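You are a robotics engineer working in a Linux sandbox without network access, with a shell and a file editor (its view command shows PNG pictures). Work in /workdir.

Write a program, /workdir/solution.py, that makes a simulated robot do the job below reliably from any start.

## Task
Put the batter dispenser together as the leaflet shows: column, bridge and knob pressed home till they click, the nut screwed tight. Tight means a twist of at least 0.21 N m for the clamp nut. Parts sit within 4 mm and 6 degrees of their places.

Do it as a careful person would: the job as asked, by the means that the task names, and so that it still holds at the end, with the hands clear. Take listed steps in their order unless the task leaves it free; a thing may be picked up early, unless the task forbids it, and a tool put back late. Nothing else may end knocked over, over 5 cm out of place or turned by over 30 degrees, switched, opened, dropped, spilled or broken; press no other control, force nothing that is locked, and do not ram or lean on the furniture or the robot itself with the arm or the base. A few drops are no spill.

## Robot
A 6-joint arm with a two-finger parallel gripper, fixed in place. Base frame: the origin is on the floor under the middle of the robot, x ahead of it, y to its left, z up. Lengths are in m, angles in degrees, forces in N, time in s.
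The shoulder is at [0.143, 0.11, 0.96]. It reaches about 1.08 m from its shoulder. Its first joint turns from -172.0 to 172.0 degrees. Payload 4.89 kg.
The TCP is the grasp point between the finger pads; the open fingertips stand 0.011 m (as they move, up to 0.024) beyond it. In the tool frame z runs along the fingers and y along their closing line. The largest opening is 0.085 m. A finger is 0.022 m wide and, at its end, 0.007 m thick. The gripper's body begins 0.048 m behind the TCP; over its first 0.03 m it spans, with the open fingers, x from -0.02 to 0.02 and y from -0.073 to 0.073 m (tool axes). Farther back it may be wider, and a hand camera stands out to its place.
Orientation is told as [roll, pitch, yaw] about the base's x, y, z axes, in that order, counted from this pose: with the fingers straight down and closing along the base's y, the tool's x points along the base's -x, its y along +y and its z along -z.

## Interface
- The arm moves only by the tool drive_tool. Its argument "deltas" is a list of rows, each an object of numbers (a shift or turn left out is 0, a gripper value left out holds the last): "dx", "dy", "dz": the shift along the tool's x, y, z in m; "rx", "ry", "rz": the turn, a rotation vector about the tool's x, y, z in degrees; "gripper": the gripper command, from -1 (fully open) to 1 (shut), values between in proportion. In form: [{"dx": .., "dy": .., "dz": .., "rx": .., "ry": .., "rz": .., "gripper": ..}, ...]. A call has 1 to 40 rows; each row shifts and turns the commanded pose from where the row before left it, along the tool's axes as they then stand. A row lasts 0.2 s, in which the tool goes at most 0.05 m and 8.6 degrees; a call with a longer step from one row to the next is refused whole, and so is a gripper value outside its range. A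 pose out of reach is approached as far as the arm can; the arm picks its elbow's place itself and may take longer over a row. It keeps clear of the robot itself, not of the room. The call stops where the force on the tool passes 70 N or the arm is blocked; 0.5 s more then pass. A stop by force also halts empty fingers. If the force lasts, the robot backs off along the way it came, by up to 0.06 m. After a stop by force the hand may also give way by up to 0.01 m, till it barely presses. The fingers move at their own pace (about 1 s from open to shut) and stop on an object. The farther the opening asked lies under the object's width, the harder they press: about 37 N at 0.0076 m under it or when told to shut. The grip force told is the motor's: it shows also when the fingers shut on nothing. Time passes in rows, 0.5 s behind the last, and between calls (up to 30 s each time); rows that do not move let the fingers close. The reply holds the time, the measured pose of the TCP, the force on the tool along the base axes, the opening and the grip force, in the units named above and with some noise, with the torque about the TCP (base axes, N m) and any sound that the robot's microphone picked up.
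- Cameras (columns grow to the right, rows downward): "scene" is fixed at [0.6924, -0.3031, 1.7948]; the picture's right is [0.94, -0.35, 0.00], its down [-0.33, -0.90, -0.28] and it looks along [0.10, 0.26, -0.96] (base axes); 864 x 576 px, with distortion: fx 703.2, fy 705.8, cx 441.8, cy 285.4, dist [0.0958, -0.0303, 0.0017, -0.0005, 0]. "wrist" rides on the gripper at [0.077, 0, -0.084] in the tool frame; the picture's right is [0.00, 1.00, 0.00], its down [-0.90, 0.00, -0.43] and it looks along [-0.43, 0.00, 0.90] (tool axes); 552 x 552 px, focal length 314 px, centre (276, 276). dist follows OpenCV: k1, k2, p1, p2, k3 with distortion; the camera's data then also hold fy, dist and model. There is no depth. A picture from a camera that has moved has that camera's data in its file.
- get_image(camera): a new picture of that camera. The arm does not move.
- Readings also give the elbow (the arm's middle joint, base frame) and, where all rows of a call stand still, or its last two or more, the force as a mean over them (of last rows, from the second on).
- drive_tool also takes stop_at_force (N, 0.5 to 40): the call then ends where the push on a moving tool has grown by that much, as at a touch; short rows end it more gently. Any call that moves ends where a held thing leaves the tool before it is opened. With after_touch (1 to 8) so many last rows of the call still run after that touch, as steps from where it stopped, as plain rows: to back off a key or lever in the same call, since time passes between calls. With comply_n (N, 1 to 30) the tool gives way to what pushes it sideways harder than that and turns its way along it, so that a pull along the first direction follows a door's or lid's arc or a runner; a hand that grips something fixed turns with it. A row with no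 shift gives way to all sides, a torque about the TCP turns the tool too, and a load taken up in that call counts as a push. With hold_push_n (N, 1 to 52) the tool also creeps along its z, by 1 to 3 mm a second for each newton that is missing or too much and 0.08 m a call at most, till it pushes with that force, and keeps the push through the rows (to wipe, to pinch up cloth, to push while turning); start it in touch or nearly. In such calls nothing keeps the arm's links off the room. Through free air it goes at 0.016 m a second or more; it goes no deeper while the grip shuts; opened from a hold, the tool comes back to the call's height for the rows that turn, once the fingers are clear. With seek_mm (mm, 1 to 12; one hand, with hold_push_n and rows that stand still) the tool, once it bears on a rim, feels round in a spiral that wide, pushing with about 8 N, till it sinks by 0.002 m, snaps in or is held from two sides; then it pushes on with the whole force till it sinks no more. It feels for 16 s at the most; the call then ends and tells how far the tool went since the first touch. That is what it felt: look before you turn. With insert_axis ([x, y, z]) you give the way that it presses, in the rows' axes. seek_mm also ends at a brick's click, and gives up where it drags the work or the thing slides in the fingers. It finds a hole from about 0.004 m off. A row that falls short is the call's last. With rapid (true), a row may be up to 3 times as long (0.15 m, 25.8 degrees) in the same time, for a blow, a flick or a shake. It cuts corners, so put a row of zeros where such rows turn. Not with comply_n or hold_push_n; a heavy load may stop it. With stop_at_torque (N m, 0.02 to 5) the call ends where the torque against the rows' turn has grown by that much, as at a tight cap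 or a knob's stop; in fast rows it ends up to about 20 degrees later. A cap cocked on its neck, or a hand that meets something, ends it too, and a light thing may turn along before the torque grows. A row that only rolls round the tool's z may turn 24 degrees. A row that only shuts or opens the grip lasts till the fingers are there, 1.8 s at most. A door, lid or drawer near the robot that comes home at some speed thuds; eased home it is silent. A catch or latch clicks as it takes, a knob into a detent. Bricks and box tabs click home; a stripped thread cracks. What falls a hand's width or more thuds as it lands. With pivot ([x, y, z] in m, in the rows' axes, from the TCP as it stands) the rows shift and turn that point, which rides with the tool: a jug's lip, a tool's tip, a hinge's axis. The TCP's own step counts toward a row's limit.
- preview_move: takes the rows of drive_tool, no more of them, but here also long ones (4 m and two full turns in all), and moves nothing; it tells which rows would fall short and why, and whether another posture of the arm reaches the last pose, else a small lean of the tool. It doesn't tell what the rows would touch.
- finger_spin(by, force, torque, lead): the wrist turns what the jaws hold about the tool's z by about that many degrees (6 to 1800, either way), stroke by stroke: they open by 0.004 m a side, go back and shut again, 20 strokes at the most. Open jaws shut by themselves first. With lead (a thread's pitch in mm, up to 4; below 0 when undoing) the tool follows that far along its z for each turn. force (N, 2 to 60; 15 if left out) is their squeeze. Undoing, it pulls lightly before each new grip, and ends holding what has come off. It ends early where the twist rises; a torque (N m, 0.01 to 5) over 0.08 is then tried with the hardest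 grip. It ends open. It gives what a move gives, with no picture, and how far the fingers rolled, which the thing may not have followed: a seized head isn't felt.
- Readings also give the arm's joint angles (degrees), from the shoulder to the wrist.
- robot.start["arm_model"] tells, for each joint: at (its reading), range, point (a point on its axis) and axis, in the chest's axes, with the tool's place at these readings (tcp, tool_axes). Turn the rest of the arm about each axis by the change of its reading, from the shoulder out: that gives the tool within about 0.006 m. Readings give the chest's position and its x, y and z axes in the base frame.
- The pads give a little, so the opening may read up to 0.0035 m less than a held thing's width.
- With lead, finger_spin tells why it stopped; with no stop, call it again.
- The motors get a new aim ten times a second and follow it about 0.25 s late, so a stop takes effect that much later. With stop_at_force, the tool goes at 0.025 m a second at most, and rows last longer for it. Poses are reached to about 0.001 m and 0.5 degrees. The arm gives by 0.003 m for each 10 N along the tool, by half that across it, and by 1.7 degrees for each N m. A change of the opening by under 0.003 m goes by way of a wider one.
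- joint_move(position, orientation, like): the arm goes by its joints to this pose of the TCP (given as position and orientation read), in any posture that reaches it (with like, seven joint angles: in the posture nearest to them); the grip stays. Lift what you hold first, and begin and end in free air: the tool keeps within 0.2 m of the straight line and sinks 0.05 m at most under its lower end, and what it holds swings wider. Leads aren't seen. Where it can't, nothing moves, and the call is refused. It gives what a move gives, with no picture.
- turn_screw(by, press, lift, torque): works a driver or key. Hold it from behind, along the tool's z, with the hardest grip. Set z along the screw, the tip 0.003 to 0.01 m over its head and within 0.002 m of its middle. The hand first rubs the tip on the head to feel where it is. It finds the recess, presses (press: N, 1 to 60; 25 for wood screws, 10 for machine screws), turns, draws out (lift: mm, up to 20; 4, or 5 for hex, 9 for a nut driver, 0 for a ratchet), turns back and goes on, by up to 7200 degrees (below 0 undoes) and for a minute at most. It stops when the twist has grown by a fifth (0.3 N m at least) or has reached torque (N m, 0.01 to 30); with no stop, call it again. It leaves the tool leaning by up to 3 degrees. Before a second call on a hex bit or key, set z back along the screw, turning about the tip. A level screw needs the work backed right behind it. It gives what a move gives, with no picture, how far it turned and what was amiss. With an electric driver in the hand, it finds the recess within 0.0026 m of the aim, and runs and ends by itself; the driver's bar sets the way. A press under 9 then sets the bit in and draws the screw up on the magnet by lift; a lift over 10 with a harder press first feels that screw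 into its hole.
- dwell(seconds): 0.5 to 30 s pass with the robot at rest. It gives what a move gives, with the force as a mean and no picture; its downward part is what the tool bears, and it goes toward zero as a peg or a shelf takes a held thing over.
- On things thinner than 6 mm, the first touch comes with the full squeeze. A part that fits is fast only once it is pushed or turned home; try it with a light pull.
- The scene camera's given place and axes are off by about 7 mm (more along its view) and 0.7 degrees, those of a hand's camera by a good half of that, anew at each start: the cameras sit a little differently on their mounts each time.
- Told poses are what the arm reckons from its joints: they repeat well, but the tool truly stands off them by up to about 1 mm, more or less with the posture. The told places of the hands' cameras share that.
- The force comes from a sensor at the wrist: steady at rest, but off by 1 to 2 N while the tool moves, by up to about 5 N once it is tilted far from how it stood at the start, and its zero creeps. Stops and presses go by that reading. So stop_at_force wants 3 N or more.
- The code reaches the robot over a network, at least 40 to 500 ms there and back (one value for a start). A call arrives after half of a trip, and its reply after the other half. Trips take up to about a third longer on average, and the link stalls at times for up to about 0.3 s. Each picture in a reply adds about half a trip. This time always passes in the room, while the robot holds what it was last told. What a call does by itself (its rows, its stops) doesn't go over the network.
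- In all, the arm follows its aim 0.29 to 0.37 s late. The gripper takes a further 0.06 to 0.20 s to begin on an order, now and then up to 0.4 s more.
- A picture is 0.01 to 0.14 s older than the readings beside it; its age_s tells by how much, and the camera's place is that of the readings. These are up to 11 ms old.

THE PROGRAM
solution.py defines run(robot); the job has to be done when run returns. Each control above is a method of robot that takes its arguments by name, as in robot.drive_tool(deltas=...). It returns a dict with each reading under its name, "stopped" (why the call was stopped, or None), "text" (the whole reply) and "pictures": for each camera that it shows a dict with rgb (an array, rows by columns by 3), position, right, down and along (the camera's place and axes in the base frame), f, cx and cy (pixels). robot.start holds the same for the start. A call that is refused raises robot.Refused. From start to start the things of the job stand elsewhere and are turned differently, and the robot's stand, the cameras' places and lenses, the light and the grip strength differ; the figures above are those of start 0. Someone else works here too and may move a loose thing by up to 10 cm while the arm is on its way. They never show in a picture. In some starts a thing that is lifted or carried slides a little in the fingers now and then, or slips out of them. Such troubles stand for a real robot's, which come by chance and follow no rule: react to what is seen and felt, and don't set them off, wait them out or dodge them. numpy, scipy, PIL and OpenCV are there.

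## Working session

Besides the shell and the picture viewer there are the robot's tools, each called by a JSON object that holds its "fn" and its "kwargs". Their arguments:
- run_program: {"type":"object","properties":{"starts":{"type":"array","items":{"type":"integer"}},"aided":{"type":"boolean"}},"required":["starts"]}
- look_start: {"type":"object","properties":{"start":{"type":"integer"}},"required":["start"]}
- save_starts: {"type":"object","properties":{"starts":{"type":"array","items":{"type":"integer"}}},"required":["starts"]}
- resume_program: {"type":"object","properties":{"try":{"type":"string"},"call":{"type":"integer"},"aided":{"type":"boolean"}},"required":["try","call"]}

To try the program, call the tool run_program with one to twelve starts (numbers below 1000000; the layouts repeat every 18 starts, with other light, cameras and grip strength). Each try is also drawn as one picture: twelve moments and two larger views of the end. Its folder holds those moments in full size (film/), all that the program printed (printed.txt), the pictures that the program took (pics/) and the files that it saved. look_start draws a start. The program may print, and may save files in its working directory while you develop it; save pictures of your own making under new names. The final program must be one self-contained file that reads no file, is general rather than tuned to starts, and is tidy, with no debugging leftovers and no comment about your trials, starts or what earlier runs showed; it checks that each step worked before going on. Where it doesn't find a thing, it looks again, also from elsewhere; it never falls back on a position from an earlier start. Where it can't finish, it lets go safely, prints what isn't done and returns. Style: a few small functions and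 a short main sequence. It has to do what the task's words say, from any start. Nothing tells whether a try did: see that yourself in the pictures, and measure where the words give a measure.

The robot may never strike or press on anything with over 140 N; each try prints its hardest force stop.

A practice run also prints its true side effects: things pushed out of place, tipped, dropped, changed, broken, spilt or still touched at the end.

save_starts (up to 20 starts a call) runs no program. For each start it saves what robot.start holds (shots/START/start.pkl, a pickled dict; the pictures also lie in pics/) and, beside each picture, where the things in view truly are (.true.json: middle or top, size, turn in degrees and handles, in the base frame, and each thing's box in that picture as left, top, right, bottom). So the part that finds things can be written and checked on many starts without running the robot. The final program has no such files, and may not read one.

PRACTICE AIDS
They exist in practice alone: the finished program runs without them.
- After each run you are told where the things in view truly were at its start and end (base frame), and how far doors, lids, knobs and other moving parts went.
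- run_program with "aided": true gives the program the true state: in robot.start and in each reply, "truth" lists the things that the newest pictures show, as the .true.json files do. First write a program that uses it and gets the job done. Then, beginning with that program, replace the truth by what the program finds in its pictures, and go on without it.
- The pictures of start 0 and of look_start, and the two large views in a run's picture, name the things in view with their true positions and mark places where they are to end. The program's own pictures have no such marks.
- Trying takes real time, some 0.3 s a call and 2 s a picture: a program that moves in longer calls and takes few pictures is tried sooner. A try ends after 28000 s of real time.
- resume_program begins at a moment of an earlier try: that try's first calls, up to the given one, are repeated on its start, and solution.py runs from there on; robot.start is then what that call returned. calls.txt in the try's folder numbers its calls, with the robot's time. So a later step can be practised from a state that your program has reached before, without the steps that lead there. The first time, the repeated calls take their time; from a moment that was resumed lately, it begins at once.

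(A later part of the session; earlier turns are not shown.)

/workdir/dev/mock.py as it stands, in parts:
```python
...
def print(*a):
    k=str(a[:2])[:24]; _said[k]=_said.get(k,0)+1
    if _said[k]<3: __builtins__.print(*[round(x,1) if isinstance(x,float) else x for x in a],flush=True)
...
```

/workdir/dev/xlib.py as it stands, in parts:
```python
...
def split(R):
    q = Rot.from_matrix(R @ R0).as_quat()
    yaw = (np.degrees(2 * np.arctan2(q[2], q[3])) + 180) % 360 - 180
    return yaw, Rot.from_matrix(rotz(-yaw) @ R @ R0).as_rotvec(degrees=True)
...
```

```bash
cd /workdir && sed -n 880,1301p solution.py
```

```text
# ---------------------------------------------------------------- choosing a grip

BACK, LIFT, HOVER, SLACK, HOLDER = 70, 32, 26, 14, 18
LEANS = range(0, 57, 7)


def grasp(grip, width, band, lean):
    """The tool's frame for a grip, leaning about the closing line, with no corner of a fingertip past the band."""
    inset = min(13, (band[1] - band[0]) / 2)
    corner = inset * abs(np.cos(np.radians(lean))) + 11 * abs(np.sin(np.radians(lean)))
    height = band[0] + corner if abs(lean) < 100 else band[1] - corner
    return grip @ pose(z=height, ry=lean) @ DOWN @ pose(z=inset - fingertip(width))


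def holds(name, frame, grips, others):
    """The tool's frames, in the part's own, for those of the grips that suit the way it lies."""
    part = PARTS[name]
    corners = grid((-11, 11), (0, -part.width / 2 - SLACK, part.width / 2 + SLACK), [fingertip(part.width)])
    for grip, lean in product(grips, {*LEANS, *np.negative(LEANS)}):
        x, y, z = (frame @ grip)[2, :3]
        tool = frame @ grasp(grip, part.width, part.band, 7 * round(np.degrees(np.arctan2(x, z)) / 7) + lean)
        if tilt(frame) < 45:
            yield inv(frame) @ tool
        elif abs(y) < 0.4:
            for _ in range(5):
                tool = pose(z=2 - distances(others, put(tool, corners), 2).min()) @ tool
            if put(tool, corners[:2])[:, 2].min() < (frame @ grip @ pose(z=np.mean(part.band)))[2, 3] - 2.5:
                yield inv(frame) @ tool


def room(tool, width, rise, own, others):
    """How much room the hand has to come to a grip on the things `own`, and to rise from there; below 0 if none."""
    shut, wide = skin(hand(width)), skin(hand(width + SLACK))
    if tool[2, 2] > -0.5 or abs(posture(tool).roll) > ROLL or posture(pose(z=rise + 5) @ tool).stretch > STRETCH:
        return -1
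    checks = [(tool @ pose(z=-back), wide, own + others) for back in (0, BACK + 5, 25, 50)]
    checks += [(pose(z=up) @ tool, shut, others) for up in (0, rise / 2, rise)]
    if any(clearance(*check, limit=2) < 0.7 for check in checks):
        return -1
    return clearance(tool @ pose(z=-12), wide, others, limit=12)


def alike(name, frame):
    """The frames in which the part lies just as it does in this one."""
    return np.array([frame @ pose(rz=turn) for turn in range(0, 360, PARTS[name].symmetry)])


def seats(arm, name):
    """The frames in which the part sits right: in line with the part that guides it, and turned as the base is."""
    guide, base = PARTS[name].guide, arm.places["base"]
    seat = base @ PARTS[name].seat
    if guide in MOUTHS:
        mouth = np.array(MOUTHS[guide])
        seat[:2, 3] += (put(arm.places[guide], mouth) - put(base @ PARTS[guide].seat, mouth))[:2]
    return alike(name, seat)


def spare_places(arm, name):
    """Frames in which the part can be put by: first standing, then on its side with its top toward the robot, then upside down."""
    spots = put(arm.places["board"], np.vstack([grid((-215, -170, 170, 230), (170, 230, 290)), grid((-330, 310), (-70, 40))]))
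    if name == "rod":
        yield arm.places["board"] @ PARTS["rod"].home
    for attitude in [pose()] * (name != "rod") + [way for way in (SIDE, OVER) if name not in ("arm", "hopper")]:
        rests = resting(name, attitude, 30)
        for spot in sorted(spots, key=lambda spot: norm(spot - SHOULDER)):
            for frame in pose(*spot) @ rests:
                points = put(frame, skin(SHAPES[name]))
                points[:, 2] = np.maximum(points[:, 2], spot[2] + 25)
                in_line = tilt(frame) < 45 or (frame @ inv(attitude))[:2, 0] @ unit(SHOULDER - spot)[:2] > 0.85
                if in_line and distances(arm.things(name), points, 25).min() > 20:
                    yield frame


def effort(tool, goal):
    """A small cost for turning the tool far, and for taking the last joint far from its middle."""
    return apart(tool, goal)[1] / 250 + abs(posture(goal).roll) / 400


def best_grip(arm, name, start, goals, rise):
    """The most upright and balanced grip that has room both at the start and at one of the goals; None if there is none."""
    width, shape, others = PARTS[name].width, SHAPES[name], arm.things(name)
    best, at_goal = (-np.inf, None), {}

    def cost(tool):
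        leans = tilt(start @ tool @ DOWN) + min(tilt(frame) for frame in goals @ tool @ DOWN)
        lever = abs(tool[2, 3] - shape.middle[2]) * norm(start[:2, 2])
        return leans / 14 + lever / 20 + abs(posture(start @ tool).roll) / 400

    usual = sorted(holds(name, start, PARTS[name].grips, others), key=cost)
    for count, tool in enumerate(usual + sorted(holds(name, start, MAKESHIFT.get(name, ()), others), key=cost)):
        if best[0] > 17 - cost(tool) or count == len(usual) and best[1] is not None:
            break
        here = room(start @ tool, width, LIFT, [(shape, start)], others)
        for goal in goals if here > 0 else ():
            key = tuple(np.round(goal @ tool, 2).ravel())
            if key not in at_goal:
                at_goal[key] = room(goal @ tool, width, rise, [(shape, goal)], others)
            if at_goal[key] > 0:
                score = min(here, 9) + min(at_goal[key], 9) - cost(tool) - effort(start @ tool, goal @ tool)
                best = max(best, (score, tool), key=lambda option: option[0])
    return best[1]


def plan(arm, name):
    """A grip that takes the part to its seat. Failing that, a grip and a spare place that bring it a step nearer."""
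    start, goals, rise = arm.places[name], seats(arm, name), PARTS[name].entry + HOVER
    if (tool := best_grip(arm, name, start, goals, rise)) is not None:
        return tool, None
    for spare in spare_places(arm, name):
        nearer = tilt(start) > tilt(spare) - 45 if tilt(spare) > 45 else best_grip(arm, name, spare, goals, rise) is not None
        if nearer and (tool := best_grip(arm, name, start, alike(name, spare), HOLDER + HOVER)) is not None:
            return tool, spare
    arm.empty.append(middle(name, arm.places.pop(name)))
    raise Trouble(f"there is no way to grip the {name} where it was seen")


def within_reach(arm, goals, rise):
    """The one of the goals to which the held part is best taken as it sits in the fingers; None if there is none."""
    options = [(min(room(tool, PARTS[arm.held].width, rise, [], arm.things()), 9), effort(arm.tool, tool), goal)
               for goal in goals for tool in [goal @ inv(arm.in_hand)]]
    return max((option for option in options if option[0] > 0), key=lambda option: option[0] - option[1], default=[None])[-1]


# ---------------------------------------------------------------- taking and placing

# The highlights on these parts shift too much for one picture to tell how they sit in the fingers.
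GLINTING = ("pan", "grate", "spring")
HEAVIEST = 4.8


def reach_in(arm, name, goal, *stages):
    for back, step in stages:
        if arm.move(goal @ pose(z=-back), step, stop_at_force=5):
            raise Trouble(f"the fingers met something on their way to the {name}")


def approach(arm, name):
    """Bring the open fingers round the part, looking on the way that it is still there. Gives what plan() gives."""
    for last in (False, False, True):
        tool, spare = plan(arm, name)
        goal = arm.places[name] @ tool
        arm.grip(PARTS[name].width + SLACK)
        if still_there(arm, name, arm.look(goal @ pose(z=-BACK))) or last:
            reach_in(arm, name, goal, (BACK - 8, 4), (8, 5))
            if still_there(arm, name, arm.look()) or last:
                reach_in(arm, name, goal, (0, 2))
                return tool, spare
            arm.move(goal @ pose(z=-BACK), 8)
        locate(arm, name)


def pick(arm, name):
    """Grip the part and lift it. Gives the spare place to take it to, if it can't go straight to its seat."""
    tool, spare = approach(arm, name)
    x, _, z, _, pitch, _ = numbers(inv(arm.tool) @ arm.places[name] @ tool)
    unloaded = arm.reply["wrist_force"][2]
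    arm.grip(0)
    if abs(arm.opening - PARTS[name].width) > 3:
        raise Trouble(f"the fingers missed the {name}")
    arm.held, arm.in_hand = name, pose(x, 0, z, ry=pitch) @ inv(tool)
    if arm.move(pose(z=LIFT) @ arm.tool, 4, rest=2) or unloaded - arm.reply["wrist_force"][2] > HEAVIEST:
        arm.move(arm.places[name] @ tool, 3, stop_at_force=9)
        let_go(arm, PARTS[name].width, arm.places[name])
        raise Trouble(f"the {name} is caught on something")
    return spare


def check_grip(arm, view):
    """See how the held part sits in the fingers. Tells whether it has slid there."""
    if arm.held in GLINTING:
        return False
    shape, others, expected = SHAPES[arm.held], arm.things(), arm.tool @ arm.in_hand
    pads = arm.tool @ pose(z=fingertip(arm.opening) - 8)
    shifts = grid(np.arange(-3, 3.1), [0]) @ pads[:3, :3].T + grid([0], [0], np.arange(-28, 9))[:, None]
    pitched = [pads @ pose(ry=pitch) @ inv(pads) @ expected for pitch in np.arange(-45, 46, 1.5)]
    slides = np.vstack([spread(frame, frame[:3, 3] + shifts.reshape(-1, 3)) for frame in pitched])
    slid = slides[np.nansum(view.agreement(slides, view.visible(shape, expected, others)[::2]), axis=1).argmax()]
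    settled = fit(shape, expected, [view], others, (0.2, 0.4, 0.4, 0.4, 1, 2 if arm.held == "hopper" else 0.2), (6, 4, 3, 2), pads)[0]
    slid = fit(shape, slid, [view], others, (0.7, 0.5, 0.7, 0.3, 1, 0.3), pivot=pads)[0]
    frames = [expected, settled, slid]
    scores = [support(shape, frame, [view], others)[0] for frame in frames]
    frame = frames[np.argmax(np.subtract(scores, (0, 0, 0.05 if arm.held == "arm" else 0.16)))]
    arm.in_hand = inv(arm.tool) @ frame
    return max(apart(expected, frame)) > 5


def lower(arm, seat, entry, play):
    """Lower the held part onto its seat, feeling for the way in where it bears on a rim. Tells whether it got there."""
    def down():
        return arm.clicks > clicks and arm.held in CLICKING or (arm.tool @ arm.in_hand - seat)[2, 3] < play

    clicks = arm.clicks
    for height, step in ((entry + HOVER - 6, 3), (entry + 4, 4), (-4, 2)):
        if arm.move(pose(z=height) @ seat @ inv(arm.in_hand), step, stop_at_force=4):
            break
    for _ in range(2):
        if not down() or arm.held in CLICKING and arm.clicks <= clicks:
            arm.move(pose(z=(seat - arm.tool @ arm.in_hand)[2, 3] - 6) @ arm.tool, 1.5, stop_at_force=9)
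        if down():
            return True
        arm.send([{}] * 5, hold_push_n=10, seek_mm=4, insert_axis=(-arm.tool[2, :3]).tolist())
    return down()


def let_go(arm, width, frame=None):
    """Open the fingers and draw back. A held part is left in the given frame."""
    if arm.held:
        arm.upset.discard(arm.held)
        arm.places[arm.held], arm.held = frame, None
    arm.grip(width + SLACK)
    arm.move(drawn_in(arm.tool @ pose(z=-BACK)), 8, rest=2)


def set_down(arm, spare=None):
    """Put the held part by: at the given spare place, or at any other that can be reached."""
    for frame in [spare] * 2 * (spare is not None) + list(spare_places(arm, arm.held)) * 2:
        frame = within_reach(arm, alike(arm.held, frame), HOLDER + HOVER - 8)
        if frame is not None and not check_grip(arm, arm.look(drawn_in(pose(z=HOLDER + HOVER) @ frame @ inv(arm.in_hand)))):
            lower(arm, frame, HOLDER, 4 if arm.held == "rod" else 30)
            return let_go(arm, PARTS[arm.held].width, frame)
    raise Failure(f"there is no place to set the {arm.held} down")


def place(arm, name):
    """Put the held part on its seat and let go."""
    part = PARTS[name]
    for _ in range(4):
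        if (seat := within_reach(arm, seats(arm, name), part.entry + HOVER - 8)) is None:
            break
        view = arm.look(drawn_in(pose(z=part.entry + HOVER) @ seat @ inv(arm.in_hand)))
        if check_grip(arm, view):
            continue
        if not any(still_there(arm, other, view) for other in (part.guide, *arm.built)):
            if find_stand(arm):
                continue
            arm.travel(view.tool)
        if lower(arm, seat, part.entry, part.play):
            return let_go(arm, part.width, seat)
        arm.move(pose(z=part.entry + HOVER + (seat - arm.tool @ arm.in_hand)[2, 3]) @ arm.tool, 4)
        break
    raise Trouble(f"the {name} doesn't go onto its seat")


def sits(arm, name):
    """Whether the part was last seen on its seat."""
    frame = arm.places[name]
    seat = min(seats(arm, name), key=lambda seat: apart(seat, frame)[1])
    aside = norm((middle(name, frame) - middle(name, seat))[:2])
    turn = abs(numbers(inv(seat) @ frame)[5]) if PARTS[name].symmetry > 15 else 0
    return (aside < (9 if name == "spring" else 4.5) and -5 < top(name, frame) - top(name, seat) < 3.5
            and turn < PARTS[name].skew and tilt(frame) < 12)


def review(arm, guide):
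    """See just where the guiding part stands; put it on again if it has come off."""
    if not confirm(arm, guide, inspect(arm, guide)) and find_stand(arm):
        confirm(arm, guide, inspect(arm, guide))
    if guide == arm.built[-1] != "base" and not sits(arm, guide):
        install(arm, arm.built.pop())


def attempt(arm, name):
    """Take the part to its seat, or to a spare place on the way there. Tells whether it sits on its seat."""
    review(arm, PARTS[name].guide)
    locate(arm, name)
    if not sits(arm, name):
        if (spare := pick(arm, name)) is not None:
            set_down(arm, spare)
            return False
        place(arm, name)
        locate(arm, name)
    return sits(arm, name)


def install(arm, name):
    """Bring a part to its seat, from wherever it lies or has fallen."""
    troubled = False
    for _ in range(9):
        try:
            if arm.held:
                set_down(arm)
            elif troubled:
                let_go(arm, PARTS[name].width)
                survey(arm, [name])
            troubled = False
            if attempt(arm, name):
                arm.upset.discard(name)
                return arm.built.append(name)
        except Trouble as trouble:
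            print(f"Trying again: {trouble}.")
            troubled = True
    raise Failure(f"the {name} can't be brought to its seat")


# ---------------------------------------------------------------- screwing and pressing

SNUG, TIGHT, AIM = 0.16, 0.24, 0.29
STROKE = 112


def stroke(arm, nut):
    """The poses of the tool for one stroke round the nut, as upright as the arm's reach allows."""
    width, others = PARTS["nut"].width, arm.things("nut")
    grips = sorted(ROUND, key=lambda grip: abs(posture(nut @ grip @ DOWN).roll))
    for lean, grip, side in product(LEANS, grips, (1, -1)):
        tool = grasp(grip, width, (5.5, 18), side * lean)
        frames = [nut @ pose(rz=turn) @ tool for turn in np.linspace(STROKE / 2, -STROKE / 2, 16)]
        if all(room(frame, width, 8, [(SHAPES["nut"], nut)], others) > 0 for frame in frames[::-3]):
            return frames
    raise Failure("the arm can't turn the nut")


def turn_back(arm, frames):
    arm.grip(PARTS["nut"].width + 8)
    arm.follow(frames[min(range(len(frames)), key=lambda i: apart(frames[i], arm.tool)[1])::-1])


def twist(arm, nut, by):
    """Turn the hand clockwise about the nut's axis. Gives the torque about that axis."""
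    arm.follow([nut @ pose(rz=-by) @ inv(nut) @ arm.tool])
    return arm.reply["moment"][2] + np.cross((arm.tool - nut)[:3, 3] / 1000, arm.reply["wrist_force"])[2]


def tighten(arm, nut, frames):
    """Turn the nut on in small steps with the hardest grip, till the torque aimed at is reached or the fingers have
    slipped round more than one of its flats. Gives the highest torque."""
    free, torques = np.mean([twist(arm, nut, 0) for _ in range(4)]), [0]
    arm.grip(0)
    while len(torques) < 22 and torques[-1] < AIM:
        torques.append(twist(arm, nut, 2.5) - free)
    turn_back(arm, frames)
    return max(torques)


def screw(arm):
    """Run the nut down stroke by stroke and tighten it; where the fingers slip first, quick strokes take it farther."""
    width, nut = PARTS["nut"].width, arm.places["base"] @ NUT_SEAT
    nut[:2, 3] = arm.places["nut"][:2, 3]
    frames, torques = stroke(arm, nut), [0]
    arm.grip(width + 8)
    arm.travel(frames[0] @ pose(z=-40))
    reach_in(arm, "nut", frames[0], (0, 4))
    for count in range(30):
        if torques[-1] < SNUG:
            arm.grip(width - 4.5)
            seated = "torque" in str(arm.follow(frames[1:], stop_at_torque=0.12)) or count > 20
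        else:
            arm.grip(0)
            arm.follow(frames[3::3], rapid=True)
        turn_back(arm, frames)
        if seated:
            torques.append(tighten(arm, nut, frames))
        if torques[-1] >= AIM or sum(torque >= TIGHT for torque in torques) > 3:
            break
    let_go(arm, width)
    arm.places["nut"] = nut
    print(f"The nut took {max(torques):.2f} N m." if max(torques) >= TIGHT else f"Not done: the nut took only {max(torques):.2f} N m.")


def straighten(arm):
    """Tightening takes the ring arm round as far as the column has play. Line it up between the fingers."""
    seat, width = arm.places["base"] @ PARTS["arm"].seat, 60
    for lean, side, grip in product(LEANS, (1, -1), ACROSS):
        tool = seat @ grasp(pose(41.5) @ grip, width, (-4, 12), side * lean)
        if room(tool, width, 8, [(SHAPES["arm"], seat)], arm.things("arm")) > 0:
            arm.grip(width + SLACK)
            arm.travel(tool @ pose(z=-40))
            if not arm.move(tool, 4, stop_at_force=4):
                arm.grip(width)
                arm.places["arm"] = seat
            return let_go(arm, width)


def press(arm, name):
    """Press on the top of a part with the shut fingertips, to make it click home."""
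    spot = arm.places[name] @ {"column": pose(z=170), "bridge": pose(-30, 0, 19), "knob": pose(z=30)}[name]
    arm.grip(0)
    for lean, grip in product(LEANS, sorted(ROUND, key=lambda grip: abs(posture(spot @ grip @ DOWN).roll))):
        tool = spot @ grip @ pose(ry=lean) @ DOWN @ pose(x=11 if lean else 0, z=-fingertip(0))
        if room(pose(z=4) @ tool, 0, 12, [], arm.things()) > 5:
            arm.travel(pose(z=15) @ tool)
            arm.move(pose(z=-7) @ tool, 1, stop_at_force=12)
            arm.move(pose(z=15) @ tool, 2)
            return let_go(arm, -SLACK)


def press_home(arm):
    """Press on the parts that click till as many have been heard to click home as are in place."""
    names = [name for name in CLICKING if name in arm.built]
    for name in names * 2 + names[:1]:
        if arm.clicks < len(names):
            press(arm, name)


def stand_clear(arm):
    """Put down what is still held and take the hand away."""
    with suppress(Failure):
        if arm.held:
            set_down(arm)
    with suppress(Failure):
        if arm.held:
            arm.move(pose(z=-350) @ arm.tool, 4, stop_at_force=4)
            let_go(arm, PARTS[arm.held].width, arm.tool @ arm.in_hand)
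        arm.travel(drawn_in(pose(z=60) @ arm.tool @ pose(z=-60)))


def run(robot):
    arm = Arm(robot)
    try:
        find_parts(arm)
        for name in PARTS:
            install(arm, name)
            if name == "nut":
                screw(arm)
                straighten(arm)
            press_home(arm)
        if arm.clicks < len(CLICKING):
            raise Failure("the column, the bridge and the knob weren't all heard to click home")
    except (Failure, robot.Refused) as failure:
        print(f"Not done: {failure}. Still loose: {', '.join(name for name in PARTS if name not in arm.built) or 'nothing'}.")
    stand_clear(arm)
```

```bash
cd /workdir && cp solution.py dev/final_v7.py && cp -r dev/src dev/src_v7 && python -m pyflakes solution.py 2>&1 | head; awk 'length>135' solution.py | wc -l; grep -n "dev_\|DEV\|truth" solution.py
```

```text
python3.13: No module named pyflakes
2
```

{"fn": "run_program", "kwargs": {"starts": [200,201,202,203,204,205,206,207,208,209,210,211]}}

```text
start 200: the program ran to its end; ended at 1103 s after 446 calls; force stops 0; side effects: none; picture: runs/028_start200/film.png
truly, at the start (base frame, m): drip pan middle [0.753, -0.011, 0.757], turned -45.0 degrees; drip grate middle [0.831, -0.088, 0.761], turned -45.0 degrees; ring arm middle [0.589, 0.004, 0.77], turned 150.0 degrees; batter hopper middle [0.92, -0.187, 0.801], turned -45.0 degrees; plunger rod middle [0.692, 0.05, 0.822], turned -45.0 degrees; return spring middle [0.691, -0.162, 0.758], turned 107.0 degrees; stand column middle [0.651, 0.091, 0.833], turned -45.0 degrees; clamp nut middle [0.752, -0.217, 0.748], turned -45.0 degrees; guide bridge middle [0.75, -0.127, 0.759], turned -45.0 degrees; plunger knob middle [0.817, -0.293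, 0.755], turned 157.0 degrees; draining board middle [0.774, -0.088, 0.755], turned -45.0 degrees
truly, at the end (base frame, m): drip pan middle [0.92, 0.014, 0.763], turned -44.0 degrees; drip grate middle [0.919, 0.014, 0.771], turned -45.0 degrees; ring arm middle [0.889, 0.043, 0.888], turned -46.0 degrees; batter hopper middle [0.93, 0.001, 0.919], turned -44.0 degrees; plunger rod middle [0.917, 0.013, 0.942], turned -45.0 degrees; return spring middle [0.917, 0.014, 0.951], turned 107.0 degrees; stand column middle [0.852, 0.081, 0.831], turned -45.0 degrees; clamp nut middle [0.852, 0.081, 0.908], turned -64.0 degrees; guide bridge middle [0.917, 0.013, 0.975], turned -45.0 degrees; plunger knob middle [0.917, 0.013, 1.015], turned 38.0 degrees
The nut took 0.31 N m.

start 201: the program ran to its end; ended at 1331 s after 479 calls; force stops 0; side effects: none; picture: runs/028_start201/film.png
truly, at the start (base frame, m): drip pan middle [0.788, -0.046, 0.757], turned -45.0 degrees; drip grate middle [0.866, -0.124, 0.761], turned -45.0 degrees; ring arm middle [0.64, -0.044, 0.77], turned -19.0 degrees; batter hopper middle [0.956, -0.222, 0.801], turned -45.0 degrees; plunger rod middle [0.728, 0.015, 0.822], turned -45.0 degrees; return spring middle [1.001, -0.374, 0.758], turned 110.0 degrees; stand column middle [0.687, 0.056, 0.833], turned -45.0 degrees; clamp nut middle [0.95, -0.416, 0.748], turned 32.0 degrees; guide bridge middle [0.786, -0.162, 0.759], turned -45.0 degrees; plunger knob middle [0.693, -0.171, 0.755], turned 98.0 degrees
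truly, at the end (base frame, m): drip pan middle [0.955, -0.021, 0.763], turned -45.0 degrees; drip grate middle [0.955, -0.021, 0.771], turned -45.0 degrees; ring arm middle [0.925, 0.008, 0.888], turned -45.0 degrees; batter hopper middle [0.968, -0.034, 0.919], turned -46.0 degrees; plunger rod middle [0.955, -0.022, 0.942], turned 180.0 degrees; return spring middle [0.955, -0.022, 0.951], turned 125.0 degrees; stand column middle [0.887, 0.046, 0.831], turned -45.0 degrees; clamp nut middle [0.887, 0.046, 0.908], turned 13.0 degrees; guide bridge middle [0.955, -0.022, 0.975], turned -45.0 degrees; plunger knob middle [0.955, -0.022, 1.015], turned -22.0 degrees
The nut took 0.31 N m.

start 202: the program ran to its end; ended at 1172 s after 450 calls; force stops 0; side effects: none; picture: runs/028_start202/film.png
truly, at the start (base frame, m): drip pan middle [0.788, 0.166, 0.757], turned -45.0 degrees; drip grate middle [0.866, 0.088, 0.761], turned -45.0 degrees; ring arm middle [0.621, 0.211, 0.766], turned -51.0 degrees; batter hopper middle [0.956, -0.01, 0.801], turned -45.0 degrees; plunger rod middle [0.728, 0.227, 0.822], turned -45.0 degrees; return spring middle [0.762, -0.02, 0.758], turned 99.0 degrees; stand column middle [0.687, 0.268, 0.833], turned -45.0 degrees; clamp nut middle [0.718, 0.015, 0.748], turned 26.0 degrees; guide bridge middle [0.786, 0.05, 0.759], turned -45.0 degrees; plunger knob middle [0.888, -0.165, 0.755], turned -164.0 degrees; drip needle middle [0.462, 0.641, 0.792], turned 135.0 degrees; drip needle middle [0.422, 0.681, 0.792], turned 135.0 degrees; coffee flask middle [0.56, 0.67, 0.776], turned -45.0 degrees
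truly, at the end (base frame, m): drip pan middle [0.955, 0.192, 0.763], turned 135.0 degrees; drip grate middle [0.955, 0.193, 0.771], turned -46.0 degrees; ring arm middle [0.926, 0.22, 0.888], turned -45.0 degrees; batter hopper middle [0.967, 0.178, 0.919], turned -45.0 degrees; plunger rod middle [0.955, 0.191, 0.942], turned -180.0 degrees; return spring middle [0.956, 0.191, 0.951], turned 115.0 degrees; stand column middle [0.888, 0.258, 0.831], turned -45.0 degrees; clamp nut middle [0.888, 0.258, 0.908], turned -70.0 degrees; guide bridge middle [0.955, 0.191, 0.975], turned -45.0 degrees; plunger knob middle [0.955, 0.191, 1.015], turned -163.0 degrees
The nut took 0.32 N m.

start 203: the program ran to its end; ended at 1103 s after 447 calls; force stops 0; side effects: none; picture: runs/028_start203/film.png
truly, at the start (base frame, m): drip pan middle [0.612, 0.06, 0.757], turned -45.0 degrees; drip grate middle [0.689, -0.018, 0.761], turned -45.0 degrees; ring arm middle [0.573, 0.21, 0.752], turned -40.0 degrees; batter hopper middle [0.779, -0.116, 0.801], turned -45.0 degrees; plunger rod middle [0.551, 0.121, 0.822], turned -45.0 degrees; return spring middle [0.69, -0.251, 0.758], turned -55.0 degrees; stand column middle [0.51, 0.162, 0.833], turned -45.0 degrees; clamp nut middle [0.706, -0.164, 0.756], turned 135.0 degrees; guide bridge middle [0.609, -0.056, 0.759], turned -45.0 degrees; plunger knob middle [0.51, -0.065, 0.755], turned -138.0 degrees; draining board middle [0.633, -0.018, 0.755], turned -45.0 degrees
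truly, at the end (base frame, m): drip pan middle [0.778, 0.085, 0.763], turned -45.0 degrees; ring arm middle [0.748, 0.114, 0.888], turned -45.0 degrees; batter hopper middle [0.789, 0.073, 0.919], turned -45.0 degrees; plunger rod middle [0.777, 0.086, 0.942], turned -44.0 degrees; clamp nut middle [0.711, 0.152, 0.908], turned 114.0 degrees; guide bridge middle [0.777, 0.086, 0.975], turned -45.0 degrees; plunger knob middle [0.777, 0.086, 1.015], turned -138.0 degrees
The nut took 0.31 N m.

start 204: the program ran to its end; ended at 1240 s after 484 calls; force stops 0; side effects: none; picture: runs/028_start204/film.png
truly, at the start (base frame, m): drip pan middle [0.647, 0.095, 0.757], turned -45.0 degrees; drip grate middle [0.725, 0.018, 0.761], turned -45.0 degrees; ring arm middle [0.496, 0.112, 0.773], turned -39.0 degrees; batter hopper middle [0.814, -0.08, 0.801], turned -45.0 degrees; plunger rod middle [0.586, 0.156, 0.822], turned -45.0 degrees; return spring middle [0.937, -0.186, 0.758], turned -137.0 degrees; stand column middle [0.545, 0.197, 0.833], turned -45.0 degrees; clamp nut middle [0.741, -0.129, 0.756], turned 135.0 degrees; guide bridge middle [0.644, -0.021, 0.759], turned -45.0 degrees; plunger knob middle [0.91, -0.287, 0.755], turned -124.0 degrees; draining board middle [0.668, 0.018, 0.755], turned -45.0 degrees; dispenser base middle [0.792, 0.141, 0.761], turned -45.0 degrees; folded yellow t-shirt middle [0.555, 0.456, 0.771], turned -44.0 degrees
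truly, at the end (base frame, m): drip pan middle [0.814, 0.12, 0.763], turned -45.0 degrees; drip grate middle [0.814, 0.12, 0.771], turned -45.0 degrees; ring arm middle [0.784, 0.15, 0.888], turned -45.0 degrees; batter hopper middle [0.825, 0.107, 0.919], turned -45.0 degrees; plunger rod middle [0.813, 0.12, 0.942], turned -43.0 degrees; return spring middle [0.812, 0.119, 0.951], turned -146.0 degrees; stand column middle [0.746, 0.187, 0.831], turned -45.0 degrees; clamp nut middle [0.746, 0.187, 0.908], turned 115.0 degrees; guide bridge middle [0.813, 0.12, 0.975], turned -44.0 degrees; plunger knob middle [0.813, 0.119, 1.015], turned -139.0 degrees
The nut took 0.33 N m.
Trying again: the knob slipped out of the fingers.

start 205: the program ran to its end; ended at 1271 s after 484 calls; force stops 0; side effects: none; picture: runs/028_start205/film.png
truly, at the start (base frame, m): drip pan middle [0.647, 0.025, 0.757], turned -45.0 degrees; drip grate middle [0.725, -0.053, 0.761], turned -45.0 degrees; ring arm middle [0.454, 0.089, 0.763], turned -22.0 degrees; batter hopper middle [0.814, -0.151, 0.801], turned -45.0 degrees; plunger rod middle [0.586, 0.086, 0.822], turned -45.0 degrees; return spring middle [0.837, -0.28, 0.758], turned 12.0 degrees; stand column middle [0.545, 0.127, 0.833], turned -45.0 degrees; clamp nut middle [0.709, -0.261, 0.748], turned -113.0 degrees; guide bridge middle [0.644, -0.091, 0.759], turned -45.0 degrees; plunger knob middle [0.749, -0.299, 0.755], turned 34.0 degrees; drip needle middle [0.32, 0.5, 0.792], turned 135.0 degrees; coffee flask middle [0.419, 0.529, 0.776], turned -45.0 degrees; folded yellow t-shirt middle [0.555, 0.386, 0.771], turned -44.0 degrees; drip needle middle [0.281, 0.54, 0.792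], turned 135.0 degrees; folded yellow t-shirt middle [0.559, 0.395, 0.75], turned -46.0 degrees; grounds cup middle [0.48, 0.59, 0.774], turned -45.0 degrees
truly, at the end (base frame, m): drip pan middle [0.813, 0.05, 0.763], turned -45.0 degrees; drip grate middle [0.813, 0.05, 0.771], turned -45.0 degrees; ring arm middle [0.784, 0.079, 0.888], turned -45.0 degrees; batter hopper middle [0.825, 0.037, 0.919], turned -45.0 degrees; plunger rod middle [0.813, 0.05, 0.942], turned -45.0 degrees; return spring middle [0.814, 0.05, 0.951], turned 13.0 degrees; stand column middle [0.746, 0.117, 0.831], turned -45.0 degrees; clamp nut middle [0.746, 0.117, 0.908], turned -133.0 degrees; guide bridge middle [0.813, 0.05, 0.975], turned -45.0 degrees; plunger knob middle [0.813, 0.05, 1.015], turned 35.0 degrees
The nut took 0.34 N m.

start 206: the program ran to its end; ended at 1083 s after 443 calls; force stops 0; side effects: none; picture: runs/028_start206/film.png
truly, at the start (base frame, m): drip pan middle [0.612, 0.06, 0.757], turned -45.0 degrees; drip grate middle [0.689, -0.018, 0.761], turned -45.0 degrees; ring arm middle [0.459, 0.039, 0.765], turned 129.0 degrees; batter hopper middle [0.779, -0.116, 0.801], turned -45.0 degrees; plunger rod middle [0.551, 0.121, 0.822], turned -45.0 degrees; return spring middle [0.563, -0.112, 0.758], turned -108.0 degrees; stand column middle [0.51, 0.162, 0.833], turned -45.0 degrees; clamp nut middle [0.668, -0.223, 0.748], turned -151.0 degrees; guide bridge middle [0.609, -0.056, 0.759], turned -45.0 degrees; plunger knob middle [0.758, -0.289, 0.755], turned -72.0 degrees; draining board middle [0.633, -0.018, 0.755], turned -45.0 degrees; dispenser base middle [0.757, 0.106, 0.761], turned -45.0 degrees
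truly, at the end (base frame, m): drip pan middle [0.777, 0.085, 0.763], turned -45.0 degrees; drip grate middle [0.777, 0.085, 0.771], turned -45.0 degrees; ring arm middle [0.748, 0.114, 0.888], turned -45.0 degrees; batter hopper middle [0.791, 0.073, 0.919], turned -44.0 degrees; plunger rod middle [0.778, 0.085, 0.942], turned -44.0 degrees; return spring middle [0.778, 0.085, 0.951], turned -107.0 degrees; stand column middle [0.71, 0.152, 0.831], turned -45.0 degrees; clamp nut middle [0.711, 0.152, 0.908], turned -170.0 degrees; guide bridge middle [0.778, 0.086, 0.975], turned -45.0 degrees; plunger knob middle [0.778, 0.085, 1.015], turned -72.0 degrees
The nut took 0.29 N m.

start 207: the program ran to its end; ended at 1107 s after 450 calls; force stops 0; side effects: none; picture: runs/028_start207/film.png
truly, at the start (base frame, m): drip pan middle [0.647, 0.095, 0.757], turned -45.0 degrees; drip grate middle [0.725, 0.018, 0.761], turned -45.0 degrees; ring arm middle [0.423, 0.167, 0.757], turned 95.0 degrees; batter hopper middle [0.814, -0.08, 0.801], turned -45.0 degrees; plunger rod middle [0.586, 0.156, 0.822], turned -45.0 degrees; return spring middle [0.603, -0.085, 0.758], turned 35.0 degrees; stand column middle [0.545, 0.197, 0.833], turned -45.0 degrees; clamp nut middle [0.896, -0.28, 0.748], turned -160.0 degrees; guide bridge middle [0.644, -0.021, 0.759], turned -45.0 degrees; plunger knob middle [0.665, -0.145, 0.755], turned -154.0 degrees
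truly, at the end (base frame, m): drip pan middle [0.813, 0.12, 0.763], turned -45.0 degrees; drip grate middle [0.813, 0.12, 0.771], turned -45.0 degrees; ring arm middle [0.784, 0.15, 0.888], turned -45.0 degrees; batter hopper middle [0.825, 0.107, 0.919], turned -45.0 degrees; plunger rod middle [0.813, 0.119, 0.942], turned -46.0 degrees; return spring middle [0.813, 0.119, 0.951], turned 34.0 degrees; stand column middle [0.746, 0.187, 0.831], turned -45.0 degrees; clamp nut middle [0.746, 0.187, 0.908], turned 179.0 degrees; guide bridge middle [0.813, 0.12, 0.975], turned -45.0 degrees; plunger knob middle [0.813, 0.119, 1.015], turned -154.0 degrees
The nut took 0.30 N m.

start 208: the program ran to its end; ended at 1843 s after 648 calls; force stops 0; side effects: none; picture: runs/028_start208/film.png
truly, at the start (base frame, m): drip pan middle [0.859, 0.025, 0.757], turned -45.0 degrees; drip grate middle [0.937, -0.053, 0.761], turned -45.0 degrees; ring arm middle [0.837, 0.174, 0.752], turned 120.0 degrees; batter hopper middle [1.027, -0.151, 0.801], turned -45.0 degrees; plunger rod middle [0.798, 0.086, 0.822], turned -45.0 degrees; return spring middle [0.685, -0.025, 0.758], turned 13.0 degrees; stand column middle [0.757, 0.127, 0.833], turned -45.0 degrees; clamp nut middle [0.878, -0.205, 0.748], turned 144.0 degrees; guide bridge middle [0.856, -0.091, 0.759], turned -45.0 degrees; plunger knob middle [0.921, -0.261, 0.755], turned -85.0 degrees; drip needle middle [0.532, 0.5, 0.792], turned 135.0 degrees; drip needle middle [0.493, 0.54, 0.792], turned 135.0 degrees; coffee flask middle [0.631, 0.529, 0.776], turned -45.0 degrees
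truly, at the end (base frame, m): drip pan middle [1.025, 0.049, 0.763], turned 134.0 degrees; drip grate middle [1.025, 0.05, 0.771], turned -45.0 degrees; ring arm middle [0.996, 0.079, 0.888], turned -45.0 degrees; batter hopper middle [1.038, 0.036, 0.919], turned -45.0 degrees; plunger rod middle [1.026, 0.048, 0.942], turned -45.0 degrees; return spring middle [1.025, 0.048, 0.951], turned 14.0 degrees; stand column middle [0.958, 0.116, 0.831], turned -135.0 degrees; clamp nut middle [0.958, 0.116, 0.908], turned -152.0 degrees; guide bridge middle [1.026, 0.048, 0.975], turned -45.0 degrees; plunger knob middle [1.026, 0.048, 1.015], turned -70.0 degrees
Trying again: the column slipped out of the fingers.
Trying again: the arm slipped out of the fingers.
The nut took 0.29 N m.

start 209: the program ran to its end; ended at 1123 s after 453 calls; force stops 0; side effects: none; picture: runs/028_start209/film.png
truly, at the start (base frame, m): drip pan middle [0.788, 0.166, 0.757], turned -45.0 degrees; drip grate middle [0.866, 0.088, 0.761], turned -45.0 degrees; ring arm middle [0.593, 0.219, 0.763], turned 140.0 degrees; batter hopper middle [0.956, -0.01, 0.801], turned -45.0 degrees; plunger rod middle [0.728, 0.227, 0.822], turned -45.0 degrees; return spring middle [0.861, -0.14, 0.758], turned -63.0 degrees; stand column middle [0.687, 0.268, 0.833], turned -45.0 degrees; clamp nut middle [0.882, -0.058, 0.756], turned 135.0 degrees; guide bridge middle [0.786, 0.05, 0.759], turned -45.0 degrees; plunger knob middle [1.039, -0.226, 0.755], turned -91.0 degrees; drip needle middle [0.462, 0.641, 0.792], turned 135.0 degrees; drip needle middle [0.422, 0.681, 0.792], turned 135.0 degrees
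truly, at the end (base frame, m): drip pan middle [0.955, 0.191, 0.763], turned 135.0 degrees; drip grate middle [0.955, 0.191, 0.771], turned -45.0 degrees; ring arm middle [0.925, 0.22, 0.888], turned -45.0 degrees; batter hopper middle [0.967, 0.179, 0.919], turned -44.0 degrees; plunger rod middle [0.954, 0.192, 0.942], turned -45.0 degrees; return spring middle [0.955, 0.192, 0.951], turned -17.0 degrees; stand column middle [0.887, 0.258, 0.831], turned -45.0 degrees; clamp nut middle [0.887, 0.258, 0.908], turned 116.0 degrees; guide bridge middle [0.954, 0.192, 0.975], turned -45.0 degrees; plunger knob middle [0.954, 0.191, 1.015], turned -91.0 degrees
The nut took 0.30 N m.

start 210: the program ran to its end; ended at 2378 s after 611 calls; force stops 0; side effects: bd nut on the floor; picture: runs/028_start210/film.png
truly, at the start (base frame, m): drip pan middle [0.753, 0.06, 0.757], turned -45.0 degrees; drip grate middle [0.831, -0.018, 0.761], turned -45.0 degrees; ring arm middle [0.629, 0.065, 0.77], turned -45.0 degrees; batter hopper middle [0.92, -0.116, 0.801], turned -45.0 degrees; plunger rod middle [0.692, 0.121, 0.822], turned -45.0 degrees; return spring middle [0.932, -0.291, 0.758], turned 108.0 degrees; stand column middle [0.651, 0.162, 0.833], turned -45.0 degrees; clamp nut middle [0.993, -0.317, 0.748], turned -50.0 degrees; guide bridge middle [0.75, -0.056, 0.759], turned -45.0 degrees; plunger knob middle [0.805, -0.217, 0.755], turned 36.0 degrees; drip needle middle [0.426, 0.535, 0.792], turned 135.0 degrees; drip needle middle [0.387, 0.575, 0.792], turned 135.0 degrees; coffee flask middle [0.525, 0.564, 0.776], turned -45.0 degrees
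truly, at the end (base frame, m): drip pan middle [0.919, 0.084, 0.763], turned 135.0 degrees; drip grate middle [0.918, 0.084, 0.771], turned -45.0 degrees; ring arm middle [0.89, 0.114, 0.887], turned -45.0 degrees; batter hopper middle [0.92, -0.116, 0.801], turned -45.0 degrees; plunger rod middle [0.692, 0.121, 0.822], turned -45.0 degrees; return spring middle [0.932, -0.291, 0.758], turned 108.0 degrees; stand column middle [0.852, 0.152, 0.831], turned -45.0 degrees; guide bridge middle [0.75, -0.056, 0.759], turned -45.0 degrees; plunger knob middle [0.805, -0.217, 0.755], turned 36.0 degrees; draining board middle [0.774, -0.018, 0.755], turned -45.0 degrees; dispenser base middle [0.898, 0.106, 0.761], turned -45.0 degrees; folded yellow t-shirt middle [0.661, 0.421, 0.771], turned -44.0 degrees; folded yellow t-shirt middle [0.665, 0.431, 0.75], turned -46.0 degrees
Trying again: the nut slipped out of the fingers.
Trying again: the nut isn't where it was seen.
Trying again: there is no way to grip the nut where it was seen.
Trying again: there is no way to grip the nut where it was seen.
Trying again: the nut isn't where it was seen.
Trying again: the nut isn't where it was seen.
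Trying again: there is no way to grip the nut where it was seen.
Trying again: there is no way to grip the nut where it was seen.
Trying again: there is no way to grip the nut where it was seen.
Not done: the nut can't be brought to its seat. Still loose: nut, hopper, rod, spring, bridge, knob.

start 211: the program ran to its end; ended at 1295 s after 508 calls; force stops 0; side effects: none; picture: runs/028_start211/film.png
truly, at the start (base frame, m): drip pan middle [0.788, 0.025, 0.757], turned -45.0 degrees; drip grate middle [0.866, -0.053, 0.761], turned -45.0 degrees; ring arm middle [0.551, 0.09, 0.757], turned 138.0 degrees; batter hopper middle [0.956, -0.151, 0.801], turned -45.0 degrees; plunger rod middle [0.728, 0.086, 0.822], turned -45.0 degrees; return spring middle [0.846, -0.158, 0.766], turned -45.0 degrees; stand column middle [0.687, 0.127, 0.833], turned -45.0 degrees; clamp nut middle [0.795, -0.199, 0.748], turned 108.0 degrees; guide bridge middle [0.786, -0.091, 0.759], turned -45.0 degrees; plunger knob middle [0.925, -0.242, 0.763], turned 135.0 degrees; draining board middle [0.81, -0.053, 0.755], turned -45.0 degrees
truly, at the end (base frame, m): drip pan middle [0.955, 0.049, 0.763], turned -45.0 degrees; drip grate middle [0.955, 0.05, 0.771], turned -45.0 degrees; ring arm middle [0.925, 0.079, 0.888], turned -45.0 degrees; batter hopper middle [0.967, 0.036, 0.919], turned -45.0 degrees; plunger rod middle [0.955, 0.048, 0.942], turned -46.0 degrees; return spring middle [0.955, 0.047, 0.951], turned -180.0 degrees; stand column middle [0.888, 0.117, 0.831], turned -45.0 degrees; clamp nut middle [0.888, 0.117, 0.908], turned 83.0 degrees; guide bridge middle [0.954, 0.048, 0.975], turned -45.0 degrees; plunger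 knob middle [0.955, 0.048, 1.015], turned 150.0 degrees
The nut took 0.31 N m.
```

View /workdir/runs/028_start203/film.png

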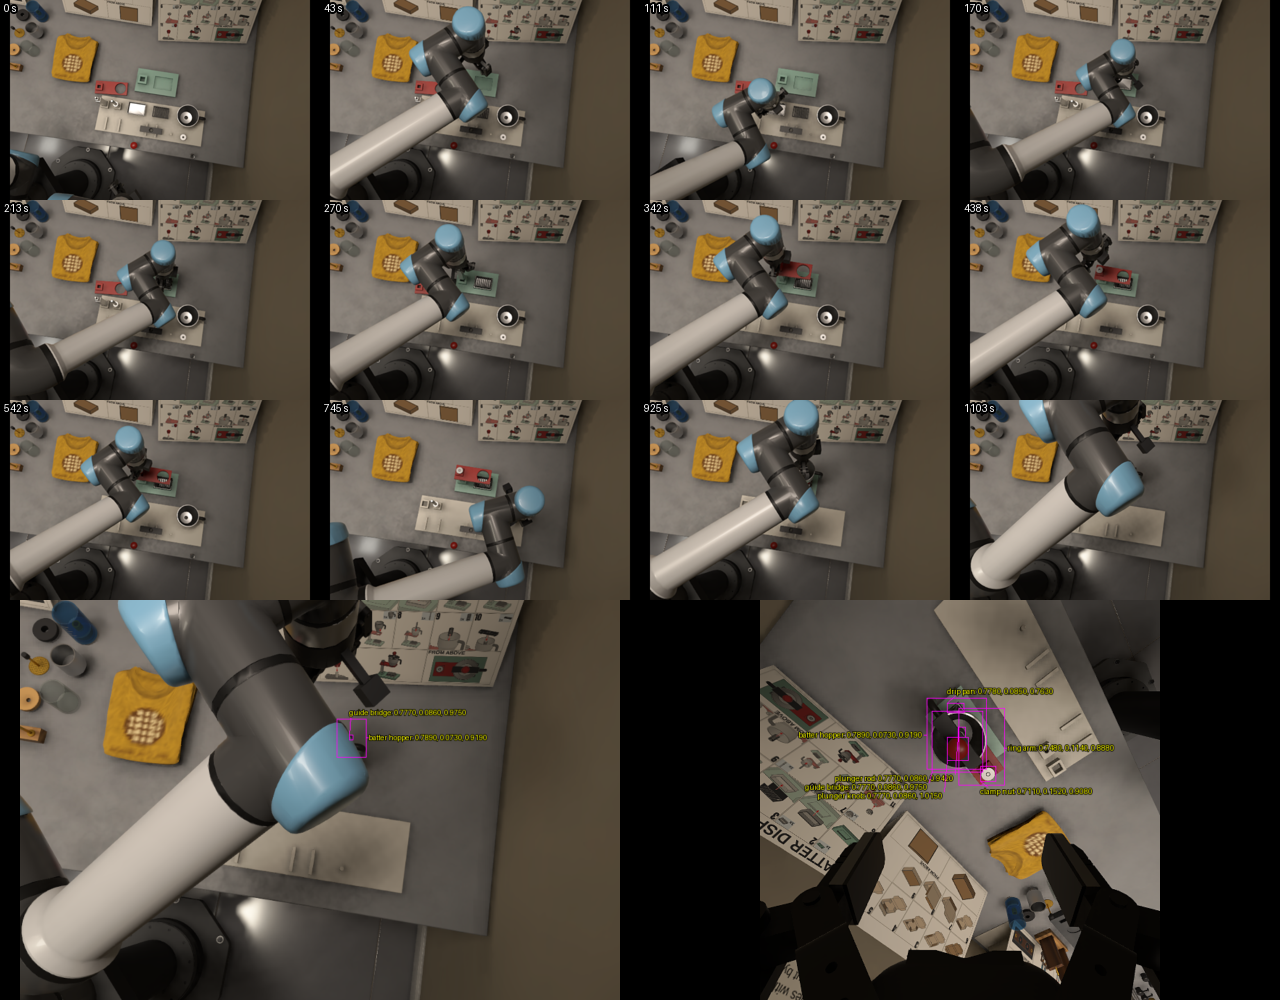

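View /workdir/runs/028_start210/film.png

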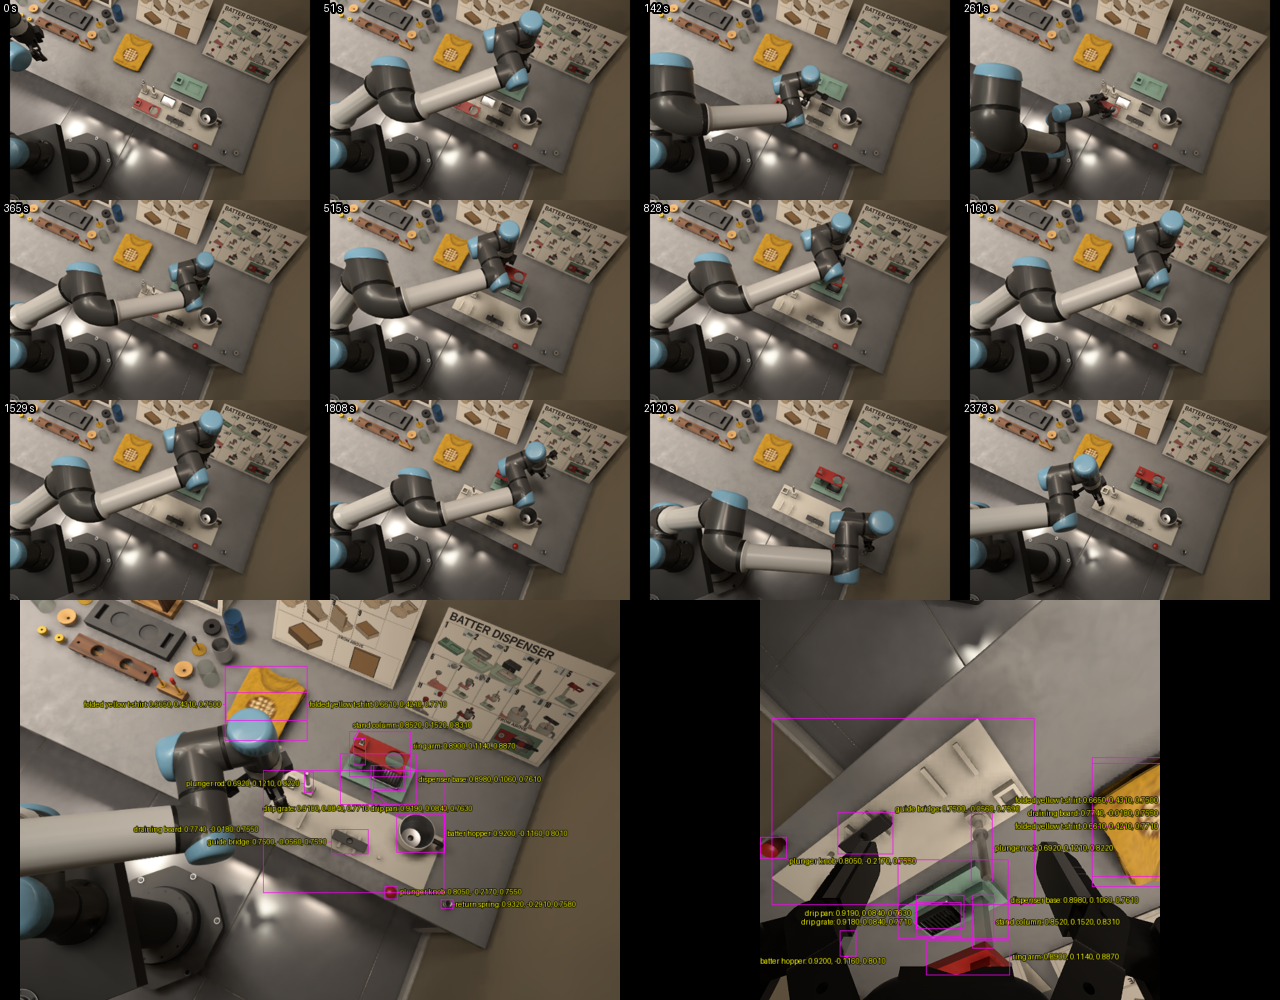

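```bash
cd /workdir && ls runs/028_start210 runs/028_start203 | head -30; ls runs/028_start203/film; ls runs/028_start203/pics | tail -5; grep -n -i "left the tool\|thud" runs/028_start210/calls.txt | cut -c1-300 | head; sed -n 1,5p runs/028_start210/calls.txt | cut -c1-300
```

```text
runs/028_start203:
calls.txt
film
film.png
pics
printed.txt
solution.py

runs/028_start210:
calls.txt
film
film.png
pics
printed.txt
solution.py
00_0s.png
01_43s.png
02_111s.png
03_170s.png
04_213s.png
05_270s.png
06_342s.png
07_438s.png
08_542s.png
09_745s.png
10_925s.png
11_1103s.png
482_wrist.png
491_wrist.json
491_wrist.png
493_wrist.json
493_wrist.png
1 17.3 s drive_tool
2 17.5 s get_image
3 21.2 s drive_tool
4 21.4 s get_image
5 28.4 s drive_tool
```

```bash
cd /workdir && python - <<'E'
import glob, cv2, numpy as np, re
def pics(r): return sorted(glob.glob(f'runs/{r}/pics/*_wrist.png'), key=lambda p:int(re.findall(r'(\d+)_wrist',p)[0]))
p=pics('028_start203'); print(len(p))
sel=[p[i] for i in (-22,-19,-16,-15,-12,-9,-3,-1)]
ims=[cv2.putText(cv2.resize(cv2.imread(f),(400,400)),f.split('/')[-1],(5,20),0,0.6,(0,255,255),2) for f in sel]
cv2.imwrite('tmp/a.png',np.vstack([np.hstack(ims[:4]),np.hstack(ims[4:])]))
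p=pics('028_start210'); print(len(p), [re.findall(r'(\d+)_wrist',f)[0] for f in p[45:85]])
E
awk '$2>480 && $2<700' runs/028_start210/calls.txt | tr '\n' ';' | cut -c1-2500
```

```text
101
231 ['159', '168', '171', '174', '176', '179', '182', '185', '188', '193', '202', '204', '208', '210', '213', '215', '219', '222', '230', '232', '235', '237', '240', '242', '246', '248', '251', '253', '257', '259', '262', '264', '268', '270', '273', '275', '279', '281', '284', '286']
150 480.4 s drive_tool;151 480.6 s get_image;152 488.4 s drive_tool;153 488.5 s get_image;154 490.7 s drive_tool;155 494.4 s drive_tool;156 494.6 s get_image;157 496.0 s drive_tool;158 499.1 s drive_tool;159 499.2 s get_image;160 501.2 s drive_tool;161 502.9 s drive_tool;162 506.0 s drive_tool;163 511.6 s drive_tool;164 511.7 s get_image;165 513.5 s drive_tool;166 515.4 s drive_tool;167 521.1 s drive_tool;168 522.5 s drive_tool;169 525.6 s drive_tool;170 527.4 s drive_tool;171 530.9 s drive_tool;172 531.1 s get_image;173 538.5 s drive_tool;174 538.7 s get_image;175 540.1 s drive_tool;176 542.8 s drive_tool;177 543.0 s get_image;178 550.4 s drive_tool;179 550.6 s get_image;180 551.9 s drive_tool;181 558.0 s drive_tool;182 558.2 s get_image;183 565.4 s drive_tool;184 565.6 s get_image;185 568.2 s drive_tool;186 573.5 s drive_tool;187 573.7 s get_image;188 575.1 s drive_tool;189 578.3 s drive_tool;190 578.5 s get_image;191 580.5 s drive_tool;192 582.7 s drive_tool;193 585.7 s drive_tool;194 588.8 s drive_tool;195 590.5 s drive_tool;196 593.6 s drive_tool;197 598.7 s drive_tool;198 598.8 s get_image;199 603.5 s drive_tool;200 603.7 s get_image;201 607.9 s drive_tool;202 608.1 s get_image;203 612.1 s drive_tool;204 612.3 s get_image;205 622.7 s drive_tool;206 627.6 s drive_tool;207 627.8 s get_image;208 635.0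 s drive_tool;209 635.2 s get_image;210 636.5 s drive_tool;211 640.9 s drive_tool;212 641.0 s get_image;213 648.5 s drive_tool;214 648.6 s get_image;215 649.9 s drive_tool;216 654.4 s drive_tool;217 654.5 s get_image;218 661.6 s drive_tool;219 661.8 s get_image;220 691.4 s drive_tool;221 695.9 s drive_tool;222 696.1 s get_image;
```

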